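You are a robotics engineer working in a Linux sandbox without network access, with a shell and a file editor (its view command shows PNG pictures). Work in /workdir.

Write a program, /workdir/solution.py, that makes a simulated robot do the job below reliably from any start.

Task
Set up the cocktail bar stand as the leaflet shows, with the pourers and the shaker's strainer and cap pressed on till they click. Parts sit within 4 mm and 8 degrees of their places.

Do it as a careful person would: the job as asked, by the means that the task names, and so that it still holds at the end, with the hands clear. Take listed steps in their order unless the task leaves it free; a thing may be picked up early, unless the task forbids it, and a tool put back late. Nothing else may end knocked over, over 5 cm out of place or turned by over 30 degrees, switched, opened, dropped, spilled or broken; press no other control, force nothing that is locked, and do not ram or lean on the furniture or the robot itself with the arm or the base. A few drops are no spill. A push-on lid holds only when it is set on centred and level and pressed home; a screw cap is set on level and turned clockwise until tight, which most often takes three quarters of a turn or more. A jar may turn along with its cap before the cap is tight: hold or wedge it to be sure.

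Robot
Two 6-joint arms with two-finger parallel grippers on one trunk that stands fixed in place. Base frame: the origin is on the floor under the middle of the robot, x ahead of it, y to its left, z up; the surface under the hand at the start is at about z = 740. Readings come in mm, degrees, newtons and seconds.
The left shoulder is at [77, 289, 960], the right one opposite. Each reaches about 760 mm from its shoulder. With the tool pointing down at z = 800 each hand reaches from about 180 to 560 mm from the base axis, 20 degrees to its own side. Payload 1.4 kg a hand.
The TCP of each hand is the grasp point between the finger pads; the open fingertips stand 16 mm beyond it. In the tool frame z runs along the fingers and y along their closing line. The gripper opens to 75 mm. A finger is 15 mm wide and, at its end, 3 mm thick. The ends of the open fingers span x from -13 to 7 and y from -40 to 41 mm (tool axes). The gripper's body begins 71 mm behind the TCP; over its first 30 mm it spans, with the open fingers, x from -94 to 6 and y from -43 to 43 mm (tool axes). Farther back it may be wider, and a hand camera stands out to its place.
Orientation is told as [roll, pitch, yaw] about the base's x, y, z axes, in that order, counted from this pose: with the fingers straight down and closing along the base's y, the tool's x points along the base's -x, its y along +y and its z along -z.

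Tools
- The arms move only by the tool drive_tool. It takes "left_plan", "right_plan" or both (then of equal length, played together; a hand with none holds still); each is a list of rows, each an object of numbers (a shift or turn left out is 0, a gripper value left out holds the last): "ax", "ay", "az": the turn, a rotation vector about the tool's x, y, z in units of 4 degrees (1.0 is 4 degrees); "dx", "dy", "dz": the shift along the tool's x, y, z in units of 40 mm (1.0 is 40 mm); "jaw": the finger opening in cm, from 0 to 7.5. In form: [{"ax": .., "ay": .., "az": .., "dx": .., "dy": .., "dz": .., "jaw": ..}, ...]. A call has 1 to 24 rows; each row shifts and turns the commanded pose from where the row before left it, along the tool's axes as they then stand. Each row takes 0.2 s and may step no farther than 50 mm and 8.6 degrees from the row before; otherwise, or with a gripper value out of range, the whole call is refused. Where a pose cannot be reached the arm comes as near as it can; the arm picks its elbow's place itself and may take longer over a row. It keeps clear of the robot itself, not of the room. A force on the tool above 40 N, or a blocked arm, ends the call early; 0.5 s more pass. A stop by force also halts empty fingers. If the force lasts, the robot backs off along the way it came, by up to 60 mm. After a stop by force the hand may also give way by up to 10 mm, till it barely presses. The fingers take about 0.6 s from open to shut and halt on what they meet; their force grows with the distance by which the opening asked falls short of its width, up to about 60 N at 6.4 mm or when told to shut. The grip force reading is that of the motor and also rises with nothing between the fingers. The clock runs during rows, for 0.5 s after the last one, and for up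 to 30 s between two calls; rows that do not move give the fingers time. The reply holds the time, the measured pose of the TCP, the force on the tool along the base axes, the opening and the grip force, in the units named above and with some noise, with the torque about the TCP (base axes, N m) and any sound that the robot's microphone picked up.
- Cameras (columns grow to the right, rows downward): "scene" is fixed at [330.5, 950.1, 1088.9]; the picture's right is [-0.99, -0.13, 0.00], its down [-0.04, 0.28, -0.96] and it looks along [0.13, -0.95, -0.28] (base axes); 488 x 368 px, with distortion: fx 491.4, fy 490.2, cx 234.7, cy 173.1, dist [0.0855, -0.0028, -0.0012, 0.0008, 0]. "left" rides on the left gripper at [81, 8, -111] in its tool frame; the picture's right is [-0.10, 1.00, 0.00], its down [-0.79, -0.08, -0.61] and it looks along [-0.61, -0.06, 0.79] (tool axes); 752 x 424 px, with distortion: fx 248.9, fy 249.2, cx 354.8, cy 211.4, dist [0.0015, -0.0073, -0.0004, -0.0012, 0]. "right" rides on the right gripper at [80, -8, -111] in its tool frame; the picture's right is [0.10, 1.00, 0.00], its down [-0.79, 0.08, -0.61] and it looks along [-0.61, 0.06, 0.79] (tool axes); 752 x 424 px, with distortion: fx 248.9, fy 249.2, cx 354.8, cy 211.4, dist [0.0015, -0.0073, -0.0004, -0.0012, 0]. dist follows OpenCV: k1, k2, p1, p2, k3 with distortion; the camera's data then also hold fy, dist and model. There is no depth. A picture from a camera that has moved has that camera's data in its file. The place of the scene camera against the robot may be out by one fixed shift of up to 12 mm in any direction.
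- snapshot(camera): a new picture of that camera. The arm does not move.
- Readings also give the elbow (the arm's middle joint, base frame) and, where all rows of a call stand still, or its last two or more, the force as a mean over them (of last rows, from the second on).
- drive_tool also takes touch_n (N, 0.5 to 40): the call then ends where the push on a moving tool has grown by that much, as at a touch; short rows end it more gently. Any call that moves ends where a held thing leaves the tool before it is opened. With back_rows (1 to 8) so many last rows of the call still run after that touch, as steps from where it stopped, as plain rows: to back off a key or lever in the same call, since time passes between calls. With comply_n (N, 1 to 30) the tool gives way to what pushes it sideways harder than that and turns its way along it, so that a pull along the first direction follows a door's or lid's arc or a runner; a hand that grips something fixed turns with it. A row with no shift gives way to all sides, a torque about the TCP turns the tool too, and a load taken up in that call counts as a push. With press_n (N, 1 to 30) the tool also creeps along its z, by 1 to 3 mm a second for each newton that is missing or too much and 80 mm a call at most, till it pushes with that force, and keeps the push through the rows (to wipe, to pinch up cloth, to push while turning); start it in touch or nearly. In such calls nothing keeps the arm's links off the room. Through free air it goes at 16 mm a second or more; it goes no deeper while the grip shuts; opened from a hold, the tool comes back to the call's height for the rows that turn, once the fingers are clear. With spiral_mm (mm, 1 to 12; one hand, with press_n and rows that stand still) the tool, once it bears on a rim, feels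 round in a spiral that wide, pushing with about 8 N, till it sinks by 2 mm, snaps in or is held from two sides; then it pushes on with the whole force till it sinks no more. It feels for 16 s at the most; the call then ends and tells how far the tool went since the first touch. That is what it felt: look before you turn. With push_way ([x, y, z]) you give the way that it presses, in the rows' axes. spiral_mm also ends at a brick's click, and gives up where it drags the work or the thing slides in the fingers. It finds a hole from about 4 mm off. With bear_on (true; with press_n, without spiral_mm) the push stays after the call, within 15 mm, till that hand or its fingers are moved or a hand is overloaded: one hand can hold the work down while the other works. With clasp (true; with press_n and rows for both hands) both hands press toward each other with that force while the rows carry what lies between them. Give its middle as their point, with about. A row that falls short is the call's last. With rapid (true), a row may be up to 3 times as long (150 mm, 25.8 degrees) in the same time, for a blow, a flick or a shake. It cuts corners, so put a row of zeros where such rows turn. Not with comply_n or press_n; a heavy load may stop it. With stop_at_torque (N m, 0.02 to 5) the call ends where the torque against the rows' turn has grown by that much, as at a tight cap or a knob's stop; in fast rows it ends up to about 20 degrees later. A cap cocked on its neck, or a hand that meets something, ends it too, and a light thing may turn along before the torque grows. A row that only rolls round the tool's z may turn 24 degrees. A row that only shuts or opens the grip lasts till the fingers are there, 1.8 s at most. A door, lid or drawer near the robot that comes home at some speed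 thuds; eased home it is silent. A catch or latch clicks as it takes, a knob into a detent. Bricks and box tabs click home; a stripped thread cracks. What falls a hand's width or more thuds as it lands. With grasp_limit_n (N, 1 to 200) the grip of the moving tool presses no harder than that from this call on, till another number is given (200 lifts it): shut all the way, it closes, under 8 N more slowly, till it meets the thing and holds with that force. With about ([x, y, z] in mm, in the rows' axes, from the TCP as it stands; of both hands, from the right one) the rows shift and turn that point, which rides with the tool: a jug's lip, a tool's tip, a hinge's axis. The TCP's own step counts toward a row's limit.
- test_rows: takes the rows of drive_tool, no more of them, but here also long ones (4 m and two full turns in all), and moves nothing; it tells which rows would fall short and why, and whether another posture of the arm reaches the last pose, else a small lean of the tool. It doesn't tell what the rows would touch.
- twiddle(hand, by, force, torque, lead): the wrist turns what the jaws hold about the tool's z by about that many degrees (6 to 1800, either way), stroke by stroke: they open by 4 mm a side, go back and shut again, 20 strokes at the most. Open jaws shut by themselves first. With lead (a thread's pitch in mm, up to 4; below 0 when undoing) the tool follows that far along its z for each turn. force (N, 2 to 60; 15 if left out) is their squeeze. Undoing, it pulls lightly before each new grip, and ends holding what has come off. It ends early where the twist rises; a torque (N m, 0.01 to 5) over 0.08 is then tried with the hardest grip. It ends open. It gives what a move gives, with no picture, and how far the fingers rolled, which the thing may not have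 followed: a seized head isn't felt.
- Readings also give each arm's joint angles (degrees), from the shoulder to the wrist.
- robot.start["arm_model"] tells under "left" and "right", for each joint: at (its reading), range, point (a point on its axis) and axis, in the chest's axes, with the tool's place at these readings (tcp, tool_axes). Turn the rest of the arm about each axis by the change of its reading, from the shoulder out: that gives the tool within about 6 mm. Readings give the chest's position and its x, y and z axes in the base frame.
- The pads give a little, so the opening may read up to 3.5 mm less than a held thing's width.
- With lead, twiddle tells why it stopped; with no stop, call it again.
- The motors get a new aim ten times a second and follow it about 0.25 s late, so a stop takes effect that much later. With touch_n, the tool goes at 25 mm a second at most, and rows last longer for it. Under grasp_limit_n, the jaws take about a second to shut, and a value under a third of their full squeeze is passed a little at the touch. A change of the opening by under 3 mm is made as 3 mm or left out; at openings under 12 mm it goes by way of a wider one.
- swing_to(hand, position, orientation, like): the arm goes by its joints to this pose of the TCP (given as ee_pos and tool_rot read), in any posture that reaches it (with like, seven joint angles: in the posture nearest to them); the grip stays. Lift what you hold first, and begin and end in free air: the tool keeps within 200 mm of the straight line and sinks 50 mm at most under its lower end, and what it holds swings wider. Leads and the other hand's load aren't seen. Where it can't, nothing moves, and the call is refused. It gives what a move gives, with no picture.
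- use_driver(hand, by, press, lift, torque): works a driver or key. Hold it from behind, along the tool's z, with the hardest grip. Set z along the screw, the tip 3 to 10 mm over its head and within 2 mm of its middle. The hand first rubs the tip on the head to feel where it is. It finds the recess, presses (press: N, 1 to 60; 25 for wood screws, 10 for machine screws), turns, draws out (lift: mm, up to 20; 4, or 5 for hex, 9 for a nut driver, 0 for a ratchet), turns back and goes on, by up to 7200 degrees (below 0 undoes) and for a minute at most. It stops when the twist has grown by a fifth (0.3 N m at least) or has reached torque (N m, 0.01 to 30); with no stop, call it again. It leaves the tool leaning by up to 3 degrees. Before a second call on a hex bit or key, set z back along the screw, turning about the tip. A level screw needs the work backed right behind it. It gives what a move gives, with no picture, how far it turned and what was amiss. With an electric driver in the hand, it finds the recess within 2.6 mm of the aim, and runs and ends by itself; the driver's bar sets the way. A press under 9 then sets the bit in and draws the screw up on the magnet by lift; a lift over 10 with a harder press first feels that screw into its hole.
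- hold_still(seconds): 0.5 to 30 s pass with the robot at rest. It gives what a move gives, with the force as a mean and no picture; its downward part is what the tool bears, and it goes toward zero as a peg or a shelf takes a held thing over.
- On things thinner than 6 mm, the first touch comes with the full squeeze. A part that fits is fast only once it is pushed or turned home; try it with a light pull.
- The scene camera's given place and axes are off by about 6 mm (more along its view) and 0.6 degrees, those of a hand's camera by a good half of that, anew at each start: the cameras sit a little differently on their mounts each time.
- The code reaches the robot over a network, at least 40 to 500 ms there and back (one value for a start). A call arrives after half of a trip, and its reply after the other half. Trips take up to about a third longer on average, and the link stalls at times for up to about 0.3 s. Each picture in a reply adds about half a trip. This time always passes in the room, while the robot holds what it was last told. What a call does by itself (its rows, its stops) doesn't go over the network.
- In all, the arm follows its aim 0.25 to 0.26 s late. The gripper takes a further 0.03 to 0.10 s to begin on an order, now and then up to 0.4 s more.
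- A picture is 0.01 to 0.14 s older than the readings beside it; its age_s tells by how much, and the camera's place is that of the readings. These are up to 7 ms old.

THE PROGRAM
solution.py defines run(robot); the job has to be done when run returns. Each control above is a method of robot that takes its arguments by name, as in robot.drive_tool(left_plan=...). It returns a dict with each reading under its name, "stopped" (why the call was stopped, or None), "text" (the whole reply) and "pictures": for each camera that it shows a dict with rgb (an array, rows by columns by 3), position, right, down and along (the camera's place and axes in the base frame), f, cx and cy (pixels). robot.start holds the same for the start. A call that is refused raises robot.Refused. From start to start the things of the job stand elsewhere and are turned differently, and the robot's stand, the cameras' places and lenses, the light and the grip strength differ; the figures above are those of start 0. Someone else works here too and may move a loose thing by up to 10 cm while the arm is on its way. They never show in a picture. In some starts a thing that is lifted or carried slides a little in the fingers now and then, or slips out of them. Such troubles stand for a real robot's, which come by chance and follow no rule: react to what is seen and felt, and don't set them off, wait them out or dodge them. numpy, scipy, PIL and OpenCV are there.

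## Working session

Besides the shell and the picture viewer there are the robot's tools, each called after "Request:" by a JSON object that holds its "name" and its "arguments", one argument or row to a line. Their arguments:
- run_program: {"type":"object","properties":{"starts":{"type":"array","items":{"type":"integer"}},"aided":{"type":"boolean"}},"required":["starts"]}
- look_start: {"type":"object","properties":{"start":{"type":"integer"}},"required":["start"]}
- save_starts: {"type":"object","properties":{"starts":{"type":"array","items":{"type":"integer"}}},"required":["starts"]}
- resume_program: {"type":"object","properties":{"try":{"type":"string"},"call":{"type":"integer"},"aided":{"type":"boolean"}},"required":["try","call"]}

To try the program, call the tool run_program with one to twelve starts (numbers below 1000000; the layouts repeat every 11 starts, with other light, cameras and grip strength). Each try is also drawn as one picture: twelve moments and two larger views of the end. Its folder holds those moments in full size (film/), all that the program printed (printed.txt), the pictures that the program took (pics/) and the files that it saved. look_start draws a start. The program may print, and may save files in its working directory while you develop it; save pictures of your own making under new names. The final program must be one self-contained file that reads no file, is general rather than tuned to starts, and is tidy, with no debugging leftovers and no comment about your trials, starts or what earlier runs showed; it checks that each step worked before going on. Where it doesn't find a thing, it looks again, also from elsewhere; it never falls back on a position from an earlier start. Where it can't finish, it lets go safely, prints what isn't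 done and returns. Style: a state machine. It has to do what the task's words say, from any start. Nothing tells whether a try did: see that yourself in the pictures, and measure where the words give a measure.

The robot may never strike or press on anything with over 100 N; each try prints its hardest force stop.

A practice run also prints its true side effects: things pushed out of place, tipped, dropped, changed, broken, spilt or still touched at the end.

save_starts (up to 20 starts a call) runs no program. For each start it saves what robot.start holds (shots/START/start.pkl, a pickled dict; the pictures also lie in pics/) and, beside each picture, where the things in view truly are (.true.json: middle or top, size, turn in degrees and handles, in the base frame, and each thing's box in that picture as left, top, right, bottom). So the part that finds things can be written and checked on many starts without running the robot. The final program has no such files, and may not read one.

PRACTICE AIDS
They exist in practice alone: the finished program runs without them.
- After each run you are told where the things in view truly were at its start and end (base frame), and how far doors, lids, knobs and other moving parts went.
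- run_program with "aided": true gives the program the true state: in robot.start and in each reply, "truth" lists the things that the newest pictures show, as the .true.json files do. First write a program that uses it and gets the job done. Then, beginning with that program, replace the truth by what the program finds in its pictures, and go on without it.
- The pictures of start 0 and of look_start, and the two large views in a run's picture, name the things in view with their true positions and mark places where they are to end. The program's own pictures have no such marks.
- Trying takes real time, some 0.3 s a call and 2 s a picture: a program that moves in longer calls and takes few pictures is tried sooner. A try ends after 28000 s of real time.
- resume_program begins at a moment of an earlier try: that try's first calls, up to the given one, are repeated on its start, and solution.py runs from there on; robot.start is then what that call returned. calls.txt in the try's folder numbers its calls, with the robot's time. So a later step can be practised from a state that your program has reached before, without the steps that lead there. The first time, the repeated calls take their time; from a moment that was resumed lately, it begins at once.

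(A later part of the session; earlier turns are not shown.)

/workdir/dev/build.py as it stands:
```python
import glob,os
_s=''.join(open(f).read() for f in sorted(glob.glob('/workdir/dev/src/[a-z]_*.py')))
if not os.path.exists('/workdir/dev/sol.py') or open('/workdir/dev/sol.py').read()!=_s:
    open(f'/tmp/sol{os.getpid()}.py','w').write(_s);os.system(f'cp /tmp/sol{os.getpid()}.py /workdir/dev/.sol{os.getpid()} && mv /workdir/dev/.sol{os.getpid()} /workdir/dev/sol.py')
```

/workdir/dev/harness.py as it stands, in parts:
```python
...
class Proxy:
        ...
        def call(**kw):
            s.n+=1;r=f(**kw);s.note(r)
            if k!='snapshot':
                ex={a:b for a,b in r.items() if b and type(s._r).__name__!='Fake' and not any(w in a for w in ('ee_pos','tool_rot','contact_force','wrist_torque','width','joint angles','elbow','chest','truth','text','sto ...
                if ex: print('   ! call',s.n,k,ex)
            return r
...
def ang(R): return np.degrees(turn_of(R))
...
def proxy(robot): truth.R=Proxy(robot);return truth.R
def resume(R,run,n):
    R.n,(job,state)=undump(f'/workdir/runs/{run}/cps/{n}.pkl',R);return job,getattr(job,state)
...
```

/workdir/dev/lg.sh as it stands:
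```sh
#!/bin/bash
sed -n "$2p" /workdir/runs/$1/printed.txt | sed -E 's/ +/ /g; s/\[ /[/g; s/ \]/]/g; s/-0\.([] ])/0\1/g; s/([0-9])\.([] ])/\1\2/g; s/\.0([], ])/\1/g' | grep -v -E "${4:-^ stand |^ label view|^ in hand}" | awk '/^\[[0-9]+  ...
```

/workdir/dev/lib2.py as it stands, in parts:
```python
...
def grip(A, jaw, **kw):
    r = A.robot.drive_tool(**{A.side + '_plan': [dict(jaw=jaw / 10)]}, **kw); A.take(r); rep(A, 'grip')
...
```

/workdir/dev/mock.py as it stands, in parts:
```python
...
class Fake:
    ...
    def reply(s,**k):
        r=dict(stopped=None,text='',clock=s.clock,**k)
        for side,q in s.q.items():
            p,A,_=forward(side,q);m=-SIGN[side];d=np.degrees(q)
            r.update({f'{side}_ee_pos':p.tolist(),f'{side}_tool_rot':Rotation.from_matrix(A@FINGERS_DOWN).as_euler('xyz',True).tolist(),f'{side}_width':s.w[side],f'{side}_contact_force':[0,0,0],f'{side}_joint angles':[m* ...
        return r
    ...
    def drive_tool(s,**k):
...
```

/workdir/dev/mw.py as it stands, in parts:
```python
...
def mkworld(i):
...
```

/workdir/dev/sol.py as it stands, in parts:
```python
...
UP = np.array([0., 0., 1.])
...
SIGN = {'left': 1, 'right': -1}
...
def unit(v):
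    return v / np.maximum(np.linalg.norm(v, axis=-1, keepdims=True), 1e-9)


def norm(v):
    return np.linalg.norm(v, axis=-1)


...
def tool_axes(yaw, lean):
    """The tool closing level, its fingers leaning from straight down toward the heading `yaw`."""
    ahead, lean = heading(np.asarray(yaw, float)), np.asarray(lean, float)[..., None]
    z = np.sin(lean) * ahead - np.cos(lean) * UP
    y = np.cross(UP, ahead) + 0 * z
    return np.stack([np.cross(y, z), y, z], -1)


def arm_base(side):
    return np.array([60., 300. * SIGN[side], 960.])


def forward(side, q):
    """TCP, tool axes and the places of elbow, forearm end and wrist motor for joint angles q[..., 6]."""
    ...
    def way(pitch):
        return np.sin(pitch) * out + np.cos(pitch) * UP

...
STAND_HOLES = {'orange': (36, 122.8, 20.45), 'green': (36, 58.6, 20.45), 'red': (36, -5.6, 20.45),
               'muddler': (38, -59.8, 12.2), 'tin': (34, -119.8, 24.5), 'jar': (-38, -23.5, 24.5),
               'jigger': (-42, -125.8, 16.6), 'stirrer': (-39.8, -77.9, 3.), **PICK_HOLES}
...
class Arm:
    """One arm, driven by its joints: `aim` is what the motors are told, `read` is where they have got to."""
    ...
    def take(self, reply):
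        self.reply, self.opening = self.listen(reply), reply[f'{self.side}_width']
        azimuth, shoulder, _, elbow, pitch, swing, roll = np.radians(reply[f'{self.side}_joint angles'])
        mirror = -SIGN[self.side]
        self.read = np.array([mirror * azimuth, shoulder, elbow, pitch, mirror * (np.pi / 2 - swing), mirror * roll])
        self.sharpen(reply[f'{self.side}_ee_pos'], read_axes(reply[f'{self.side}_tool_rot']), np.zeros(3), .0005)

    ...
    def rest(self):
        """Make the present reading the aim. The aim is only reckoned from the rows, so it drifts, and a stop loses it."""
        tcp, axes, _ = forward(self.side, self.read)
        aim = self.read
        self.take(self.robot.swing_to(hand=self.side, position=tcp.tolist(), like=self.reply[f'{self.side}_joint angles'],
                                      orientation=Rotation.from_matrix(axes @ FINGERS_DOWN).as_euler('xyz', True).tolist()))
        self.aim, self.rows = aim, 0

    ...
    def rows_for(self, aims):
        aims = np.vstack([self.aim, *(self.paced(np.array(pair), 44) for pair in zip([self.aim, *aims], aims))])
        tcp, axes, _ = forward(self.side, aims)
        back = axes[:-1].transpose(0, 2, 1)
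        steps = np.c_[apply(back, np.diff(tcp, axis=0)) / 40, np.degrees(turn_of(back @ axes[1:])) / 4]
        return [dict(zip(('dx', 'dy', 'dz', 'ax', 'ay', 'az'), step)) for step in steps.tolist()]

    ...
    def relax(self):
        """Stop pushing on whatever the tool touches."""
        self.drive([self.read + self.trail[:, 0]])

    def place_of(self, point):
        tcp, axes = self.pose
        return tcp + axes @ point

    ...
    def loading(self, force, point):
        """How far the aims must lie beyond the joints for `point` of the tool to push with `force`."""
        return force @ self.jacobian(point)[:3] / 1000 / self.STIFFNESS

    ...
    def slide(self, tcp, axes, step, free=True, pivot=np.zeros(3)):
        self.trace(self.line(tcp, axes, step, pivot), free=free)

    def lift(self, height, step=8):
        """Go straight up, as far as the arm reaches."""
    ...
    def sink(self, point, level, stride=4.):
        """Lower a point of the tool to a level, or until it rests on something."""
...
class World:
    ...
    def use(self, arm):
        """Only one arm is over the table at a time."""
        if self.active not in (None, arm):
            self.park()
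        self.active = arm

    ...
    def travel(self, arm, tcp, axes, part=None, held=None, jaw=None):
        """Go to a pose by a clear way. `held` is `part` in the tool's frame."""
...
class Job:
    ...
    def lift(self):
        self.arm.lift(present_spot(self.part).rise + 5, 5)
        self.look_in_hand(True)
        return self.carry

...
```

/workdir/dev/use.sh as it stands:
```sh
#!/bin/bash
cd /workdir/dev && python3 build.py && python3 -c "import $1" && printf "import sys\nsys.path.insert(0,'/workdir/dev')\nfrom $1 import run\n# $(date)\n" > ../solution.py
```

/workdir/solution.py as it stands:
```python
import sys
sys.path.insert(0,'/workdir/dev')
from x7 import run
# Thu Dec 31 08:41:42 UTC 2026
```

```bash
cd /workdir/dev; grep -n -A22 "^def hand_balls" src/*.py | cut -d- -f3- | cut -c1-170; grep -n "^STIRRER\|^PICK\|^PADS\|^MUDDLER\|^POURER" -A2 src/*.py | cut -c1-200; cat src/j_handle.py
```

```text
src/b_shapes.py:117:def hand_balls(*openings):
    """Balls (x, y, z, radius) in tool axes that fill the fingers at each opening, the gripper's body and the camera."""
    balls, faces = [], [(sign, opening / 2) for sign in (1, -1) for opening in openings]
    for z in (14.7, 9, 3, -4, -12, -22, -34, -47, -60):
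        radius = finger_thickness(z) / 2
        count = int((FINGER_FRONT - finger_back(z)) / max(6, 2 * radius)) + 2
        balls += [(x, sign * (face + radius), z, radius) for sign, face in faces
                  for x in np.linspace(FINGER_FRONT - radius, finger_back(z) + radius, count)]
    balls += [(-94, sign * (face + 10), -66, 12) for sign, face in faces]
    balls += [(x, y, -82, 17) for x in (-8, -44, -80) for y in (-30, 0, 30)]
    balls += [(-44, 0, z, 32) for z in (-115, -145, -175)] + [(x, 0, -121, 10) for x in range(0, 71, 14)]
    balls += [(88, y, -120.5, 14) for y in (-7, 7)]
    return np.array(balls, float)


def arc(height, radius, half_length, half_width, first, last):
    """Profile points (height, radius) on an ellipse, by angle from its bottom."""
    angles = np.radians(np.linspace(first, last, int(abs(last - first) / 7.5) + 1))
    return list(zip(height - half_length * np.cos(angles), radius + half_width * np.sin(angles)))


class Shape:
    """A turned part: its profile as (height, radius) from the foot up, and the circles that show on it."""
src/b_shapes.py:53:PICK_HOLES = {f'pick {k + 1}': (-39.8, 136.7 - 34.17 * k, 2.25) for k in range(4)}
src/b_shapes.py-54-STAND_SIZE = (150, 320, 30)
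src/b_shapes.py-55-STAND_HOLES = {'orange': (36, 122.8, 20.45), 'green': (36, 58.6, 20.45), 'red': (36, -5.6, 20.45),
--
src/b_shapes.py:246:POURER = Shape([(0, 4.8), (11.2, 5), (11.3, 9.8), (23, 9.8), (29.5, 3.2), (45, 1.9)],
src/b_shapes.py-247-               [(0, 4.8), (11.2, 5), (11.3, 9.8), (23, 9.8), (45, 1.9)])
src/b_shapes.py:248:MUDDLER = Shape([(0, 12), (25, 12), (50, 8), (80, 7.2), (100, 8.6), (125, 11), (132, 11), (138, 9.5), (142, 6.5)],
src/b_shapes.py-249-                [(0, 12), (142, 6.5)])
src/b_shapes.py:250:STIRRER = Shape([(0, 1), (2, 2.5), (133, 2.5), *arc(141, 0, 8, 8, 22.5, 180)])
src/b_shapes.py:251:PICK = Shape([(0, .2), (6, 1.6), (69.5, 1.6), *arc(80, 0, 10.5, 7, 15, 180)])
src/b_shapes.py-252-
src/b_shapes.py-253-# Colours as the two contrasts with the table's colour (see View.contrast), and their spreads.
--
src/j_handle.py:5:PADS = np.array([-3., 0., 7.])
src/j_handle.py-6-
src/j_handle.py-7-


# ---------------------------------------------------------------- close looks

PADS = np.array([-3., 0., 7.])


def spot_check(world, part, view, slack):
    """The resting part as a close view shows it; None unless it is there within `slack` mm."""
    seen, _, found = sight(view, part.kind, part.body, world.solids(part), resting_spread(part.body))
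    height = part.kind.heights[-1]
    return seen if found and norm(seen.at(height) - part.body.at(height)) < slack else None


def from_hand(arm, view):
    """The same picture, posed in the tool's frame."""
    view = view.like(view.rgb)
    view.eye, view.axes = arm.calibration.mount[arm.side]
    return view


def refit_held(world, part, held, view, proof):
    """Where a part sits in the hand, in the tool's frame. It is taken to have slid if that fits `proof` times as well."""
    arm, solids = world.active, world.solids(part)
    own, (tcp, axes) = from_hand(arm, view), arm.calibration.tool(arm.side, view.joints)
    masked = copy.copy(own)
    masked.free, masked.cache = view.free, {}

    def hidden(points):
        return behind_hand(view.opening, own.eye, points) | hidden_by(solids, view.eye, tcp + points @ axes.T)

    def fit(start, spread):
        body, _, found = fit_body(own, start, spread, PADS, hidden)
        return found * (.15 + max(masked.colour_fill(body, part.kind.colour, 1), 0)), body

    down, spread = np.r_[0, 0, 0, unit(-axes[2] * [1, 0, 1])], spread_along(np.eye(3), [.015, .02, .015], [1.8, .5, 1.8])
    score, body = fit(held, spread)
    say('    in hand', round(score, 3))  #dbg
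    if proof:
        slid = max((fit(held.moved(shift=slide * down[3:]), spread + 4 * np.outer(down, down)) for slide in range(-15, 36, 5) if slide),
                   key=lambda fit: fit[0])
        if slid[0] > proof * score:
            say('  SLID', round(slid[0] / (score + 1e-6), 2), slid[1].middle - body.middle)  #dbg
            body = slid[1]
    return body


def tip_stations(world, arm, part, held, axes):
    """Three places of the TCP, apart from each other, where the camera sees a held pin's tip against the bare stand."""
    stand, eye = world.stand, axes @ arm.calibration.mount[arm.side][0]
    rays = unit(held.at([0, -8, 12, 24]) @ axes.T - eye)
    along, back = np.mgrid[-150:151:10, 40:101:15].reshape(2, -1, 1)
    tcp = stand.origin - 62 * stand.axes[:, 0] + along * stand.axes[:, 1] - back * rays[0] - axes @ held.foot
    axes = np.array([axes] * len(tcp))
    joints = arm.joints_for(tcp, axes)
    good = joint_room(joints) > 1.5
    tcp, back, eyes = tcp[good], back[good, 0], tcp[good] + eye
    gaps, _ = clearance(world.obstacles(part), arm.side, joints[good], tcp, axes[good], np.vstack([hand_balls(arm.opening), held.balls()]))
    grounds = eyes[:, None] + rays * ((stand.origin[2] - eyes[:, 2:]) / rays[:, 2])[..., None]
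    clutter = hidden_by(world.solids(part)[1:], np.repeat(eyes, len(rays), axis=0), grounds.reshape(-1, 3), 8).reshape(-1, len(rays))
    costs = (clutter | ~stand.under(grounds)).sum(1) + (18 - gaps).clip(0) - back / 60 + norm(tcp - arm.pose[0]) / 120
    stations = []
    while len(stations) < 3 and (costs < 12).any():
        stations.append(tcp[costs.argmin()])
        costs = costs + 99 * (norm(grounds[:, 0] - grounds[costs.argmin(), 0]) < 9)
    return sorted(stations, key=lambda station: station[1])


def refit_tip(arm, held, views):
    """A held pin, swung about its head to where its rod ends. The rod must show bright against the dark stand."""
    eye, length = arm.calibration.mount[arm.side][0], (PADS - held.foot) @ held.axis
    head, width = held.at(length), held.shape.radius_at(20) + 1.4
    side = unit(np.cross(held.axis, eye - head))
    heights, offsets = np.mgrid[-34:46:.5, -12:12:.2]
    places = held.at(heights) + (offsets * (1 - heights / length))[..., None] * side

    def ridge(view):
        left, middle, right = (cv2.blur(np.log(sample(view.contrast(), view.project(places + shift * side))[..., 0] + .05), (5, 3))
                               for shift in (-width, 0, width))
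        return (middle - np.maximum(left, right)).clip(-.05, .25)

    total = np.cumsum(np.median([ridge(from_hand(arm, view)) for view in views], axis=0), axis=0)
    ends = np.arange(16, len(total) - 44)
    score = (total[ends + 44] - total[ends]) / 44 + (total[ends + 16] - 2 * total[ends] + total[ends - 16]) / 16
    score -= .03 * np.hypot(heights[ends] / 12, offsets[ends] / 6)
    row, column = np.unravel_index(score.argmax(), score.shape)
    say('    tip score', round(score.max(), 2))  #dbg
    if score.max() < .06:
        return held
    ray = unit(places[ends[row], column] - eye)
    nearest = (head - eye) @ ray
    tip = eye + ray * (nearest + np.sqrt(max(length ** 2 + nearest ** 2 - norm(head - eye) ** 2, 0)))
    return held.moved(turn(np.cross(held.axis, unit(head - tip))), 0, head)


def sight_label(world, part):
    """The bottle, facing as close views of its label's edges show."""
    body = part.body
    outs = heading(np.array([-LABEL_REACH, LABEL_REACH])) @ body.axes.T

    def sides(eyes):
        toward = unit(eyes - body.middle)
        return (toward @ outs.T).max(1) > .8 * np.sqrt(1 - (toward @ body.axis) ** 2).clip(.55)

    views = world.look_at(body.at(LABEL_HEIGHTS.mean()) + body.shape.radius * outs, 2, distances=(170, 260), height=70, sides=sides)
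    for view in views:
        seen = spot_check(world, part, view, 10) or body
        view.eye = view.eye + body.middle - seen.middle
        say('    label view', ang(find_label([view], body, world.solids(part), 4).axes @ body.axes.T))  #dbg
    return find_label(views, body, world.solids(part), 4) if views else body


def find_place(world, part, spot, held, view):
    """The body that the held part will be in its socket, where this view shows that."""
    twist, _, found = world.fit_stand(view, part, held)
    shift = (twist[3:] + np.cross(twist[:3], spot.body.foot - world.stand.origin)) * (found > .15)
    say('    stand', shift, round(found, 2))  #dbg
    if found < .3 and world.follow_stand([view], part, held):
        raise Trouble('the stand has been moved')
    if spot.rim:
        rim = spot.rim.moved(shift=shift)
        others = [held.carried(*world.calibration.tool(view.side, view.joints))]
        others += [solid for solid in world.solids(part) if solid is not spot.rim]
        top = rim.at(rim.shape.length)
        seen, _, found = fit_body(view, rim, spread_along(np.eye(3), [.005] * 3, [1.2, 1.2, .2]), top,
                                  lambda points: hidden_by(others, view.eye, points), (2, 1.2))
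        say('    rim', seen.at(rim.shape.length) - top, round(found, 2))  #dbg
        shift = shift + (seen.at(rim.shape.length) - top) * (found > .2)
    return spot.body.moved(shift=shift)


def square_up(world, view):
    """Pose a view anew, so that it shows the stand in its known place."""
    twist, _, found = world.fit_stand(view)
    if found > .2:
        back = turn(-twist[:3])
        view.eye, view.axes = world.stand.origin + back @ (view.eye - world.stand.origin - twist[3:]), back @ view.axes
    return found > .2
```

```bash
cd /workdir/dev; grep -n -A4 "^def finger_back\|^def finger_thickness\|^FINGER_FRONT" src/*.py | cut -c1-170; cat src/e_find.py; sed -n '136,245p' src/b_shapes.py | grep -n "def \|class " 
```

```text
src/b_shapes.py:66:FINGER_FRONT = 6.
src/b_shapes.py-67-FINGER_BACK = np.array([(-5, 16), (-8.5, 12), (-14, 6), (-19, 0), (-26, -8), (-32.5, -16), (-40, -23), (-85, -71)])
src/b_shapes.py-68-FINGER_THICKNESS = np.array([(16, 2.5), (8, 4), (0, 5.4), (-10, 7.1), (-22, 11.8), (-48, 22.5), (-56, 25), (-71, 25)])
src/b_shapes.py-69-
src/b_shapes.py-70-
src/b_shapes.py:71:def finger_back(z):
src/b_shapes.py-72-    return np.interp(-z, -FINGER_BACK[:, 1], FINGER_BACK[:, 0])
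src/b_shapes.py-73-
src/b_shapes.py-74-
src/b_shapes.py:75:def finger_thickness(z):
src/b_shapes.py-76-    return np.interp(-z, -FINGER_THICKNESS[:, 0], FINGER_THICKNESS[:, 1])
src/b_shapes.py-77-
src/b_shapes.py-78-
src/b_shapes.py-79-def finger_edges(opening):


# ---------------------------------------------------------------- finding the parts

CELL = 3


def view_weight(view, points):
    return view.shows(points) * np.minimum(300 / norm(points - view.eye), 1.3) ** 2


def floor_grid(area):
    """Points over ((x0, x1), (y0, y1)); x grows with the column and y with the row."""
    return np.mgrid[area[0][0]:area[0][1]:CELL, area[1][0]:area[1][1]:CELL, 0:1][..., 0].T.astype(np.float32)


def overhead(views, grid, wanted):
    """Maps of the grid, averaged over the views. `wanted` holds (level, colour); without colour it is the edges."""
    totals, weights = dict.fromkeys(wanted, 0.), {level: .3 for level, _ in wanted}
    for view in views:
        for level in weights:
            points = grid + np.float32(level * UP)
            pixels, weight = view.project(points), np.float32(view_weight(view, points))[..., None]
            weights[level] = weights[level] + weight
            for colour in {colour for at, colour in wanted if at == level}:
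                image = sample(view.likeness(colour), pixels) if colour else edge_field(sample(view.contrast(), pixels))
                totals[level, colour] = totals[level, colour] + weight * image
        view.cache.clear()
    return {key: total / weights[key[0]] for key, total in totals.items()}


def match_outline(field, points, ways):
    """How well level edges, given about their origin, fit an overhead edge map at each cell."""
    reach = int(np.abs(points[:, :2]).max() / CELL) + 2
    kernel = np.zeros((2 * reach + 1, 2 * reach + 1, 2), np.float32)
    column, row = (points[:, :2] / CELL).round().astype(int).T + reach
    np.add.at(kernel, (row, column), -doubled(ways) / len(points))
    return sum(cv2.filter2D(cv2.GaussianBlur(field[..., k], (0, 0), .6), -1, kernel[..., k]) for k in (0, 1))


def best_cell(grid, score_at, settings):
    """The x, y and setting with the highest score."""
    scores = np.array([score_at(setting) for setting in settings])
    k, row, column = np.unravel_index(scores.argmax(), scores.shape)
    return *grid[row, column, :2], settings[k]


def place_board(board, grid, edges, weight, yaws):
    """The x, y and yaw with which a board, given at the origin, best fits an overhead edge map."""
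    points, ways = board.edges(UP)
    return best_cell(grid, lambda yaw: weight * match_outline(edges, points @ turn(-yaw * UP), ways @ turn(-yaw * UP)), yaws)


def find_rack(views, stand):
    rack = Board(RACK_SIZE, RACK_HOLES)
    grid, level = floor_grid(((250, 800), (-700, 700))), TABLE + rack.thickness
    maps = overhead(views, grid, [(level, None), (level, 'pine')])
    pine = cv2.blur(maps[level, 'pine'], (25, 25)) * (stand.distance(grid + level * UP) > 35)
    return rack.put(*place_board(rack, grid, maps[level, None], pine ** .5, np.radians(np.arange(-60, 61, 1.5))))


def find_leaflet(views, stand):
    """The leaflet leans back behind the stand; its foot is where the table ends and paper begins."""
    grid = floor_grid(((stand.origin[0] + 50, 1000), (-700, 700)))
    paper = overhead(views, grid, [(TABLE, 'paper')])[TABLE, 'paper']
    patch = floor_grid(((-240, 241), (-240, 241)))

    def score_at(yaw):
        back, left = np.moveaxis(patch @ turn(yaw * UP), -1, 0)[:2]
        inside = (back > 0) & (np.abs(left) < LEAFLET_SIZE[1] / 2)
        return cv2.filter2D(paper, -1, np.float32((2. * inside - 1) * (np.abs(back) < 20) * (np.abs(left) < 235)))

    x, y, yaw = best_cell(grid, score_at, np.radians(np.arange(-30, 31, 2)))
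    leaflet = Board(LEAFLET_SIZE, {})
    leaflet.axes = turn(yaw * UP) @ turn([0, LEAFLET_LEAN - np.pi / 2, 0])
    leaflet.origin = [x, y, TABLE] + leaflet.axes[:, 0] * leaflet.half[0]
    return leaflet


def find_bystanders(views, stand):
    """The low round things near the table's two ends, each as a drum that covers it."""
    drums = []
    for side in (-1, 1):
        grid = floor_grid(((300, 800), sorted(stand.origin[1] + side * np.array([380, 680]))))
        edges = overhead(views, grid, [(TABLE + 18, None)])[TABLE + 18, None]
        out = heading(np.linspace(0, 2 * np.pi, 160, endpoint=False))
        x, y, radius = best_cell(grid, lambda radius: match_outline(edges, radius * out, np.cross(UP, out)), np.arange(44, 66, 2))
        drums.append(Body(Shape([(0, radius + 3), (30, radius + 3)]), [x, y, TABLE]))
    return drums


class Posture:
    """A way in which a kind of part may rest: on the table or in the rack, or else on top of `board`."""

    def __init__(self, kind, lying, board=None, likelihood=1.):
        self.kind, self.board, self.floor = kind, board, board.origin[2] if board else TABLE if lying else kind.floor
        self.likelihood = 1. if lying == kind.lies and not board else likelihood
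        self.bodies = [kind.resting(lying, self.floor, yaw) for yaw in np.radians(np.arange(0, 360 if lying else 1, 15))]
        self.levels = [round(z / 2) * 2 for z in self.bodies[0].at(kind.heights)[:, 2]]
        self.rim = 0 if lying else kind.rim
        self.lowest_seen = TABLE + RACK_SIZE[2] - 4 if self.floor == RACK_FLOOR else self.floor - 5


def likely_spots(views, postures, area, solids):
    """For each posture the places where the views agree on the part's colour and on its rim."""
    grid, spots = floor_grid(area), {}
    wanted = [(level, posture.kind.colour) for posture in postures for level in posture.levels]
    maps = overhead(views, grid, wanted + [(posture.levels[-1], None) for posture in postures if posture.rim])
    for posture in postures:
        kind = posture.kind
        colour = np.mean([maps[level, kind.colour] for level in posture.levels], axis=0)
        score = cv2.GaussianBlur(colour, (0, 0), .3 + kind.shape.radius / 10)
        if posture.rim:
            out = heading(np.linspace(0, 2 * np.pi, 90, endpoint=False))
            score = (.3 + score) * match_outline(maps[posture.levels[-1], None], posture.rim * out, np.cross(UP, out))
        else:
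            score = score - .8 * cv2.GaussianBlur(colour, (0, 0), 3 + kind.shape.radius / 2)
        for solid in solids:
            score *= solid.distance(grid + (posture.lowest_seen + 17) * UP) > 5
        if posture.board:
            score *= posture.board.under(grid)
        peaks = (score == cv2.dilate(score, np.ones((9, 9)))) & (score > .02)
        spots[posture] = grid[peaks][np.argsort(-score[peaks])[:5 + 2 * kind.count]]
    return spots


def find_parts(views, postures, area, solids):
    """Candidates (score, kind, body), best first, from colour and outline in several views. A sure one scores 1."""
    trials = [(posture, body.moved(shift=spot)) for posture, spots in likely_spots(views, postures, area, solids).items()
              for spot in spots for body in posture.bodies]
    if not trials:
        return []
    shifts = np.mgrid[-8:8.1:2, -8:8.1:2, 0:1].reshape(3, -1).T
    closeness = np.array([view_weight(view, np.array([body.at(posture.kind.heights[-1]) for posture, body in trials]))
                          for view in views])
    closeness *= closeness >= np.sort(closeness, axis=0)[-min(6, len(views))]
    totals, weights = np.zeros((len(trials), len(shifts))), np.full(len(trials), .4)
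    for view, close in zip(views, closeness):
        for k in np.flatnonzero(close):
            posture, body = trials[k]
            kind, (points, ways) = posture.kind, body.edges(view.eye)
            seen = view.shows(points) & (points[:, 2] > posture.lowest_seen)
            if seen.sum() > 10:
                weight = close[k] * seen.mean()
                pixels = view.project(points[seen]) + (view.project(body.middle + shifts) - view.project(body.middle))[:, None]
                outline = dot(sample(view.edge_field(1.5), pixels), doubled(view.normals(points[seen], ways[seen]))).mean(1)
                colour = sample(view.likeness(kind.colour), view.project(body.at(kind.heights) + shifts[:, None])).mean((1, 2))
                totals[k] += weight * outline.clip(0) * (.3 + colour) / kind.sure
                weights[k] += weight
        view.cache.clear()
    return sorted(((score.max() * posture.likelihood, posture.kind, body.moved(shift=shifts[score.argmax()]))
                   for score, (posture, body) in zip(totals / weights[:, None], trials)), key=lambda found: -found[0])


def find_label(views, bottle, solids, trust=0.):
    """The bottle, facing the way in which its side is paler than the glass above and below. `trust` is that in its old front."""
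    angles = np.radians(np.arange(360))
    out = heading(angles) @ bottle.axes.T
    label, glass = (bottle.at(heights)[:, None] + bottle.shape.radius * out for heights in (LABEL_HEIGHTS, GLASS_HEIGHTS))
    votes, weights, points = 0., .05, label[::6]
    for view in views:
        weight = view_weight(view, points) * (dot(out, unit(view.eye - points)) - .2).clip(0) ** 2
        weight[weight > 0] *= ~hidden_by(solids, view.eye, points[weight > 0], 3)
        inside, outside = (np.log(sample(view.rgb, view.project(rows))[..., 2] / view.wood[2] + .05) for rows in (label, glass))
        votes += weight.min(0) * np.tanh(4 * (np.percentile(inside, 65, axis=0) - np.median(outside, axis=0) - .55))
        weights += weight.min(0)
    cover = np.tanh((LABEL_REACH - np.abs(wrap(angles[:, None] - angles))) / .05)
    score = cover @ (votes / weights) + .02 * np.cos(angles[:, None] - angles) @ (1 / (1 + weights)) + trust * np.cos(angles)
    return Body(bottle.shape, bottle.foot, bottle.axis, out[score.argmax()])


def fit_body(view, body, spread, pivot, hidden, blurs=(3, 2, 1.2)):
    """Fit a part's outline in one view. Gives the body, what the view tells of its pose, and the share found."""
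    def edges(rotation, shift):
        points, ways = body.moved(rotation, shift, pivot).edges(view.eye)
        good = view.shows(points)
        good[good] = ~hidden(points[good])
        return points[good], ways[good]

    twist, information, found = fit_edges(view, edges, pivot, spread, blurs)
    return body.twisted(twist, pivot), information, found


def spread_along(axes, turns, shifts):
    """A covariance of turn and shift, from their sizes along the columns of `axes`."""
    both = np.kron(np.eye(2), axes)
    return both @ np.diag(np.r_[turns, shifts] ** 2) @ both.T


def resting_spread(body, loose=1.):
    """How far a resting part may be from where it is thought to be."""
    turns = [.02 * loose, .02 * loose, .15] if body.lies else [.004, .004, .001] if body.shape.stands else [.03, .03, .001]
    return spread_along(np.eye(3), np.multiply(turns, loose), [4 * loose, 4 * loose, .7 * loose ** (1 + body.lies)])


def in_sight(view, points, solids):
    return view.shows(points) & ~hidden_by(solids, view.eye, points)


def sight(view, kind, body, solids, spread):
    """A resting part in a close view: its body, the doubt that is left, and how well it shows (0 if it doesn't)."""
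    pivot = body.at(kind.heights[-1])
    seen, information, _ = fit_body(view, body, spread, pivot, lambda points: hidden_by(solids, view.eye, points), (4, 3, 2, 1.2))
    points, ways = seen.edges(view.eye)
    good, shift = in_sight(view, points, solids), (seen.at(kind.heights[-1]) - pivot)[:2]
    if good.sum() < 8 or shift @ np.linalg.solve(spread[3:5, 3:5], shift) > 3.5 ** 2:
        say('    sight none', good.sum(), shift)  #dbg
        return body, spread, 0.
    outline = dot(sample(view.edge_field(1.2), view.project(points[good])), doubled(view.normals(points[good], ways[good])))
    score = outline.sum() / max(good.sum(), len(good) / 3)
    if kind.shape is STIRRER:
        # Any straight edge mimics the rod, so the ball has to show too.
        ball = norm(points[good] - seen.at(kind.heights[-1])) < 9
        score = min(score, outline[ball].sum() / max(ball.sum(), 8))
    score *= np.clip(view.colour_fill(seen, kind.colour, .4) / .4, 0, 1)
    say('    sight', seen.middle - body.middle, ang(seen.axes @ body.axes.T), round(score, 2), truth(kind, seen))  #dbg
    keep(view, 'sight_' + kind.name, body=seen, was=body, solids=solids)  #dbg
    return seen, np.linalg.inv(np.linalg.inv(spread) + information), score * (score > .09)


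def confirm(views, kind, body, solids):
    """Fit a part in each view, within what the ones before allow. Gives how well they show it (0 unless two do) and its body."""
    def fit(order, loose):
        now, spread, scores = body, resting_spread(body, loose), []
        for view in order:
            seen, left, score = sight(view, kind, now, solids, spread)
            if score:
                now, spread = seen, left + np.diag([.004] * 3 + [2., 2., 1.5]) ** 2
                scores.append(score)
        return sum(scores) * (len(scores) > 1), now

    return max((fit(views[k:] + views[:k], loose) for k in range(max(len(views), 1)) for loose in (1, 2)), key=lambda fit: fit[0])
3:class Shape:
6:    def __init__(self, profile, rings=()):
16:    def radius_at(self, height):
20:class Body:
23:    def __init__(self, shape, foot, axis=UP, front=(-1., .01, .01)):
31:    def at(self, height):
34:    def moved(self, rotation=np.eye(3), shift=0., pivot=0.):
37:    def twisted(self, twist, pivot):
40:    def seen_from(self, tcp, axes):
44:    def carried(self, tcp, axes):
48:    def balls(self):
57:    def distance(self, points):
64:    def edges(self, eye):
88:def hidden_by(solids, eye, points, margin=.7):
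```

```bash
cd /workdir/runs; grep -H "^TROUBLE" 03[678]_*/printed.txt 040_*/printed.txt | sed 's/\/printed.txt:TROUBLE//; s/stopped in row.*hand): //; s/; the commanded.*//' | grep -v "038_start5\|no arm can\|was not found" | cut -c1-90 | uniq -c | awk '{$1=$1};1' | tr '\n' ';' | cut -c1-6000; echo; grep -c SLID 03[78]_*/printed.txt 040_*/printed.txt | tr '\n' ' '
```

```text
1 036_start0 orange pourer: the part is not where it was put;2 036_start1 red: the part does not go in;1 036_start1 red: the arm was blocked;1 036_start1 tin: the part does not go in;2 036_start3 green: there is no spot for the part in this grip;1 036_start3 red pourer: the held thing left the tool;10 036_start3 red pourer: the right arm fell short;2 036_start4 orange pourer: the arm was blocked (hand on something outside);1 036_start4 orange pourer: there is no spot for the part in this grip;1 036_start4 orange pourer: the arm was blocked (hand on something outside);1 036_start4 orange pourer: there is no spot for the part in this grip;1 036_start4 orange pourer: the part did not click;3 036_start4 orange pourer: there is no spot for the part in this grip;1 036_start4 green pourer: the part is not where it was;1 036_start4 red pourer: the part is not where it was;1 036_start4 red pourer: the fingers did not close on the part;1 036_start4 red pourer: the part is not where it was put;1 036_start4 red pourer: the part does not go in;1 036_start4 red pourer: there is no spot for the part in this grip;1 036_start4 red pourer: the part is not where it was put;2 036_start4 strainer: the part is not where it was;1 036_start4 strainer: the fingers did not close on the part;1 036_start4 pick 3: a place is out of the right arm's reach;1 036_start4 pick 3: there is no spot for the part in this grip;1 036_start4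 pick 3: the part is not where it was;1 036_start4 pick 3: a place is out of the right arm's reach;1 036_start4 pick 3: the part is not where it was put;4 036_start4 pick 4: the right arm fell short;1 037_start2 green pourer: the arm was blocked;1 037_start2 red pourer: the part is not where it was;1 037_start2 red pourer: the part is lost;1 037_start2 red pourer: the part is not where it was;1 037_start2 red pourer: the part is lost;1 037_start2 red pourer: the fingers did not close on the part;1 037_start2 red pourer: the part is lost;1 037_start2 red pourer: the part is not where it was;1 037_start2 red pourer: the part is lost;1 037_start2 strainer: the part does not go in;1 037_start2 cap: the part does not go in;2 037_start2 stirrer: the part does not go in;1 037_start2 stirrer: the part is lost;1 037_start3 green: the left arm fell short;1 037_start3 green: the part is lost;1 037_start3 green pourer: the part does not go in;2 037_start3 red pourer: the part is not where it was;1 037_start4 red pourer: the part is not where it was;1 037_start4 red pourer: the part is lost;2 037_start4 stirrer: the fingers did not close on the part;1 037_start4 stirrer: the part is lost;1 038_start10 orange pourer: the fingers did not close on the part;1 038_start10 red pourer: the arm was blocked;1 038_start10 strainer: the arm was blocked;1 038_start10 cap: the part is not where it was;1 038_start10 cap: the part is lost;2 038_start10 muddler: the part does not go in;1 038_start10 pick 4: the held thing left the tool;3 038_start10 pick 4: the fingers did not close on the part;1 038_start10 pick 4: the held thing left the tool;1 038_start2 orange pourer: there is no room to work the part in;1 038_start2 green pourer: the part is not where it was;1 038_start2 green pourer: the part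 is lost;1 038_start4 red pourer: the part is not where it was;1 038_start4 red pourer: the part is lost;2 038_start6 strainer: the part does not go in;1 038_start6 cap: the part is not where it was;1 038_start6 cap: the part is lost;1 038_start6 cap: there is no room to work the part in;1 038_start6 cap: the arm was blocked (hand on something outside);1 038_start7 red pourer: the held thing left the tool;1 038_start7 red pourer: the part is not where it was;1 038_start7 red pourer: the part is lost;2 038_start7 red pourer: the fingers did not close on the part;2 038_start7 stirrer: the part does not go in;1 038_start7 stirrer: the part is not where it was;1 038_start7 stirrer: the part is lost;1 040_start1 red pourer: no clear way for the right arm;1 040_start1 strainer: the force on the tool passed its limit at 40 N (the readings are from;1 040_start16 orange pourer: there is no room to work the part in;3 040_start16 cap: the arm was blocked (hand on something outside);1 040_start18 red pourer: the fingers did not close on the part;1 040_start18 red pourer: the held thing left the tool;1 040_start18 red pourer: the part is lost;1 040_start18 tin: the part is not where it was;1 040_start18 tin: the part is lost;1 040_start18 stirrer: the held thing left the tool;1 040_start18 stirrer: the part is lost;2 040_start21 green pourer: the fingers did not close on the part;2 040_start21 green pourer: there is no room to work the part in;1 040_start21 red pourer: the fingers did not close on the part;1 040_start21 strainer: the arm was blocked;1 040_start21 cap: the part is not where it was;1 040_start21 cap: the part is lost;1 040_start21 cap: the arm was blocked (hand on something outside);2 040_start21 stirrer: the fingers did not close on the part;1 040_start8 red pourer: there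 is no room to work the part in;1 040_start8 pick 2: the part does not go in;1 040_start9 red pourer: there is no room to work the part in;1 040_start9 strainer: the arm was blocked;1 040_start9 cap: the arm was blocked (hand on something outside);

037_start0/printed.txt:0 037_start2/printed.txt:0 037_start3/printed.txt:1 037_start4/printed.txt:1 038_start10/printed.txt:6 038_start2/printed.txt:1 038_start4/printed.txt:1 038_start5/printed.txt:0 038_start6/printed.txt:3 038_start7/printed.txt:0 040_start1/printed.txt:0 040_start16/printed.txt:0 040_start18/printed.txt:1 040_start21/printed.txt:0 040_start8/printed.txt:2 040_start9/printed.txt:1 
```

```bash
cd /workdir/dev; X="^ stand |^ label view|^ in hand|^ rim|^ held|candidate|confirmed|follow stand F|^ sight"; sh_(){ f=../runs/040_start$1/printed.txt; a=$(grep -n "^$2" $f | head -1 | cut -d: -f1); b=$(grep -n "^$3" $f | head -1 | cut -d: -f1); echo "== $1"; ./lg.sh 040_start$1 $((a-1)),$((b-2)) 420 "$X" | sed -E "s/! call [0-9]+ drive_tool \{'stopped'[^}]*\}//g" | grep -v -E "^[0-9]+ (lift|inspect|approach|withdraw):$"; }; sh_ 16 "cap cost" "jigger cost"; sh_ 9 "strainer cost" "jigger cost"; sh_ 1 "strainer cost" "cap cost"
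```

```text
== 16

564 plan:cap cost 8 left axis [-0.6 0 -0.8] at [280.5 -247.7 752] |
567 grasp: at grip [-0.2 0.4 1.6] [0.2 0.6 0] | closed 33.8 34.0 |
576 carry: put cost 5.8 [526 22.7 882.1] [0 0 1] |
578 insert: touch 0.6 way 1 [4.5 -0.7 -1.1] | foot [1.8 0.4 -11.4] [4.5, -2.3, 2.8] |
590 lower: foot [-0.4 -0.4 -11.4] [2.7, -0.6, 4] |
596 plan_press: regrip cost 5.3 left axis [-0.6 0 -0.8] |
599 grasp: at grip [-0.7 0.5 -0.3] [0.1 0.5 -0.2] | closed 0 0 |
605 press: press 8 [-2.5 0.5 -0.1] 8 | press 12 [-5.6 0.8 -2.3] 10 | press 16 [-6.9 2.1 -4.1] 14 |  |TROUBLE cap: stopped in row 3 (lef
614 plan_press: regrip cost 5.4 left axis [-0.6 0 -0.8] |
616 grasp: at grip [-0.7 0.8 1] [0.4 0 0.1] | closed 0 0 |
624 press: press 8 [-3.3 2.1 -1.2] 8 | press 12 [-6 2.7 -3.3] 11 | press 16 [-7.8 2.8 -4.9] 15 |  |TROUBLE cap: stopped in row 3 (left 
633 plan_press: regrip cost 6 right axis [-0.6 0 -0.8] |
636 grasp: at grip [1.5 0.1 -0.3] [-0.1 -0.3 -0.2] | closed 0 0 |
642 press: press 8 [-3.1 -0.7 -2.1] 6 | press 12 [-5.2 -1.3 -4] 11 |  |TROUBLE cap: stopped in row 3 (right hand): t
650 plan_press:
== 9

553 plan:strainer cost 3.9 left axis [-0.6 0 -0.8] at [285 -241.7 762.5] |
559 grasp: at grip [-0.3 -0.6 0.2] [-0.1 0.1 0] | closed 29 28.0 |
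566 carry: put cost 1.6 [532.7 -17.9 848.6] [0 0 1] |
569 insert: touch 0.6 way 1 [7.2 -0.2 -1.9] | foot [-0.9 0.3 -8.5] [3.3, -2.8, 3.9] |
582 lower: foot [1.1 -0.9 -8.3] [3.6, -2.6, 4.1] |
588 plan_press: regrip cost 4.4 right axis [-0.6 0 -0.8] |
593 grasp: at grip [0.2 -0.1 0] [-0.2 0.2 -0.4] | closed 28.8 28 |
599 press: press 8 [-0.2 -1.1 0.3] 6 | press 12 [-1.3 -1.5 -1] 10 |  |TROUBLE strainer: stopped in row 3 (right hand): the arm was blocked; the commanded pose is now the me
607 plan_press:
607 plan:cap cost 8 right axis [-0.5 0 -0.9] at [367 -217.7 752] |
609 grasp: at grip [2.5 -0.6 -0.1] [-0.5 -0.1 0] | closed 33.6 34.0 |
616 carry: put cost 6.9 [532.7 -17.9 882.1] [0 0 1] |
617 insert: touch 0.9 way 1 [2.7 -0.9 -0.5] | foot [2.2 0.2 -10.7] [3.4, 1.9, 3] |
628 lower: foot [-1.5 -0.9 -10.9] [4, 1.6, 4.3] |
634 plan_press: regrip cost 5.4 right axis [-0.6 0 -0.8] |
637 grasp: at grip [0.2 1.3 0.4] [0 -0.2 0.2] | closed 0 0 |
641 press: press 8 [-3.5 -1.3 -1] 6 | press 12 [-4.8 -2.4 -2.4] 10 |  |TROUBLE cap: stopped in row 3 (right hand): t
649 plan_press:
== 1

507 plan:strainer cost 3.8 right axis [-0.2 0 -1] at [218.2 -419 758.4] |
509 grasp: at grip [-0.9 0.2 -1.8] [0.4 0.8 0.1] |  |TROU
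517 make_sure: make sure 0.82 [2.1 -3.7 0.8] T[13, 1, 3] z[740, 785] tilt0 yaw173.0 |
526 plan:strainer cost 3.4 right axis [-0.2 0 -1] at [222.9 -423 759.2] |
529 grasp: at grip [-0.5 0 0.8] [0.2 0.6 -0.1] | closed 28.6 28.0 |
538 carry: put cost 1.8 [474.3 -123.8 848.6] [0 0 1] |
541 insert: touch 1.2 way 1 [1.5 0.3 -4.7] | foot [1.5 -0.6 -9.8] [4.3, 1.8, 4.3] |
557 lower: foot [-0.8 -0.3 -9.2] [-3.4, -1.2, 1.2] |
563 plan_press: regrip cost 2.6 right axis [-0.4 0 -0.9] |
566 grasp: at grip [-1.2 -1.4 0.4] [-0.3 0.4 -0.2] | closed 28.3 28 |
573 press: press 8 [0.3 0.1 -0.3] 6 | press 12 [-1.2 0.6 -1.7] 10 | press 16 [-2 0.5 -3.1] 14 | ! call 577 drive_tool {'heard': 'snap'} | press 20 [-2.3 0.7 -5] 17 |
```

```bash
cd /workdir/dev; cat > t.py <<'E'
from dv import *
import harness,mock,glob,re
from harness import *
sol.say=lambda *a:0
F=mock.Fake(0)
for run in sorted(glob.glob('/workdir/runs/0[34][80]_*')):
    run=run.split('/')[-1];L=open(f'/workdir/runs/{run}/printed.txt').read()
    for m in re.finditer(r'  press (\d+) .*\n((?:   ! call.*\n)+)TROUBLE (.*)\n\[(\d+) \d+s\] recover',L):
        R=proxy(F);job,state=resume(R,run,m[4]);arm=job.arm;f=int(m[1]);load=arm.loading(-UP,job.grip.held.foot);out=[]
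        for ff in (f,f+4):
            p,A,_=forward(arm.side,arm.read);q=arm.read+arm.trail[:,0]+ff*load;p2,A2,_=forward(arm.side,q)
            out.append(f'{ff}N {(p2-p).round()} {norm(ang(A2@A.T)):.1f}deg q{np.degrees(q-arm.read).round()}')
        print(run,m[3][:8],arm.side,'snap' in m[2],'outside' in m[3],*out)
print(arm.reply['text'][:900])
E
./py t.py; grep -h "^  press" ../runs/0{38,40}_*/printed.txt | awk '{print $2}' | sort -n | uniq -c | tr '\n' ' '; grep -h -A1 "snap" ../runs/0{37,38,40}_*/printed.txt | grep "^  press" | awk '{print $2}' | sort -n | uniq -c | tr '\n' ' '; grep -l "press_n" x*.py e*.py lib*.py
```

```text
038_start10 red pour left False False 12N [-53.  23. -70.] 16.3deg q[0. 5. 2. 9. 1. 0.] 16N [-73.  31. -89.] 21.7deg q[ 0.  6.  3. 12.  1.  0.]
038_start10 strainer right True False 12N [-52. -26. -75.] 16.6deg q[0. 5. 3. 9. 0. 0.] 16N [-72. -36. -97.] 22.2deg q[ 0.  6.  4. 12.  0.  0.]
038_start6 cap: sto right True True 16N [-70. -36. -81.] 20.8deg q[-0.  5.  6. 11.  0.  0.] 20N [-90. -45. -97.] 26.1deg q[-0.  6.  7. 13.  0.  0.]
040_start16 cap: sto left False True 16N [-67.  38. -89.] 21.9deg q[ 0.  6.  4. 12. -1. -0.] 20N [ -87.   49. -107.] 27.6deg q[ 0.  7.  5. 15. -1. -0.]
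040_start16 cap: sto left False True 16N [-67.  39. -89.] 21.9deg q[ 0.  6.  4. 12.  0. -0.] 20N [ -86.   50. -106.] 27.5deg q[ 0.  7.  5. 15.  1. -0.]
040_start16 cap: sto right True True 12N [-44. -33. -78.] 17.1deg q[-0.  5.  3.  9. -1. -0.] 16N [ -62.  -46. -100.] 22.9deg q[-0.  6.  4. 12. -2. -0.]
040_start21 strainer right True False 12N [-49. -26. -74.] 16.0deg q[ 0.  5.  3.  9. -0.  0.] 16N [-68. -36. -97.] 21.7deg q[ 0.  6.  4. 11. -0. -0.]
040_start21 cap: sto right True True 12N [-48. -24. -74.] 16.2deg q[ 0.  5.  3.  8. -0.  0.] 16N [-66. -34. -96.] 21.8deg q[ 0.  6.  4. 11. -0.  0.]
040_start9 strainer right True False 12N [-47. -28. -68.] 15.6deg q[ 0.  5.  3.  8. -1.  0.] 16N [-66. -40. -87.] 21.0deg q[ 0.  6.  4. 11. -1.  0.]
040_start9 cap: sto right True True 12N [-46. -27. -68.] 15.8deg q[ 0.  4.  3.  9. -0.  0.] 16N [-64. -38. -88.] 21.2deg q[ 0.  6.  4. 11. -0.  0.]
clock: 1316.9
left_ee_pos: [235.4, 545.5, 986.5]
left_tool_rot: [0.3, -10.2, 22.1]
left_contact_force: [0.0, -0.4, -0.2]
left_wrist_torque: [0.02, -0.03, -0.01]
left_width: 75.0
left_gripper_force: 0.1
left_joint angles: [-53.0, 6.3, 0.0, 95.5, 69.2, 85.0, -30.4]
left_elbow: [89.9, 338.9, 1222.1]
right_ee_pos: [527.4, -22.7, 922.2]
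right_tool_rot: [0.3, -39.6, 29.7]
right_contact_force: [0.5, -0.3, 0.6]
right_wrist_torque: [0.0, 0.01, 0.0]
right_width: 0.0
right_gripper_force: 39.2
right_joint angles: [30.7, 35.9, 0.0, 76.7, 27.8, 90.3, 0.8]
right_elbow: [210.1, -210.9, 1174.0]
chest position: [0.1, -0.1, 960.0]
chest axes: [[1.0, 0.0, 0.0], [0.0, 1.0, 0.0], [0.0, 0.0, 1.0]]
stops so far: 2
     57 8      48 12      37 16      15 20       1 24       6 12      30 16      18 20       1 24 x8.py
e5.py
```

```bash
cd /workdir/dev; cat > x12.py <<'E'
from harness import *
import harness,mw,mock
def run(robot):
    job,w=mw.mkworld(0);R=proxy(robot)
    w.arms=[Arm(R,s,w.calibration) for s in SIGN];arm=w.arms[1];w.active=None
    w.use(arm)
    for a in w.arms: a.rest()
    w.use(w.arms[0]);w.use(arm)
    p=w.stand.origin+w.stand.axes@[0,-30,0];print('p',p)
    tip=np.array([2.,0,16]);yaw=np.arctan2(*(p-arm_base('right'))[1::-1])
    def down(lean):
        A=tool_axes(yaw,np.radians(lean));w.travel(arm,p+25*UP-A@tip,A,jaw=0);arm.slide(p+4*UP-A@tip,A,3);arm.sink(tip,p[2]-8,3);return arm.loading(-UP,tip)
    def rep(tag):
        r=arm.reply;p1=forward('right',arm.aim)[0]-forward('right',arm.read)[0]
        print(tag,round(r['clock'],2),arm.place_of(tip)-p,r['right_contact_force'],round(norm(p1)),np.degrees(arm.aim-arm.read).round(1),str(r['stopped'])[:110])
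    def up(): arm.relax();arm.lift(25,5)
    def play(aims,**o):
        rows=arm.rows_for(aims);print('rows',len(rows),'t',round(arm.reply['clock'],2));arm.take(R.drive_tool(right_plan=rows,**o));arm.aim=aims[-1]
    def end():
        if arm.reply['stopped']: arm.rest()
        up()
    for lean in (40,15):
        load=down(lean)
        for f in range(8,41,2):
            arm.take(R.drive_tool(right_plan=arm.rows_for([a:=arm.read+arm.trail[:,0]+f*load]*3)));arm.aim=a;rep(f'static{f}')
            if arm.reply['stopped']: break
        end()
    for F in (30,40,55):
        load=down(40);b=arm.read+arm.trail[:,0];play([b+8*load]);rep('pre');b=arm.read+arm.trail[:,0]
        play([b+F*load]);rep(f'fast{F}');end()
    load=down(40);b=arm.read+arm.trail[:,0];play([b+8*load]);rep('pre');b=arm.read+arm.trail[:,0]
    p0,A0,_=forward('right',b+8*load);p1,A1,_=forward('right',b+12*load);way=unit(A0.T@(p1-p0))
    for f in (14,18,22):
        arm.take(R.drive_tool(right_plan=[dict(dz=0)]*10,press_n=f,push_way=way.tolist()));rep(f'press_n{f}')
        if arm.reply['stopped']: break
    arm.rest();up()
    load=down(40);b=arm.read+arm.trail[:,0];play([b+8*load]);rep('pre')
    for f in (16,22,28):
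        b=arm.read+arm.trail[:,0];play([b+f*load]*2,comply_n=30);rep(f'comply{f}')
        if arm.reply['stopped']: break
    arm.rest();up()
E
./use.sh x12; ./py -c "
import mw;from harness import *
j,w=mw.mkworld(0);print(w.stand.origin,STAND_HOLES)" | cut -c1-600
```

```text
[447.9  49.9 770. ] {'orange': (36, 122.8, 20.45), 'green': (36, 58.6, 20.45), 'red': (36, -5.6, 20.45), 'muddler': (38, -59.8, 12.2), 'tin': (34, -119.8, 24.5), 'jar': (-38, -23.5, 24.5), 'jigger': (-42, -125.8, 16.6), 'stirrer': (-39.8, -77.9, 3.0), 'pick 1': (-39.8, 136.7, 2.25), 'pick 2': (-39.8, 102.52999999999999, 2.25), 'pick 3': (-39.8, 68.35999999999999, 2.25), 'pick 4': (-39.8, 34.18999999999998, 2.25)}
```

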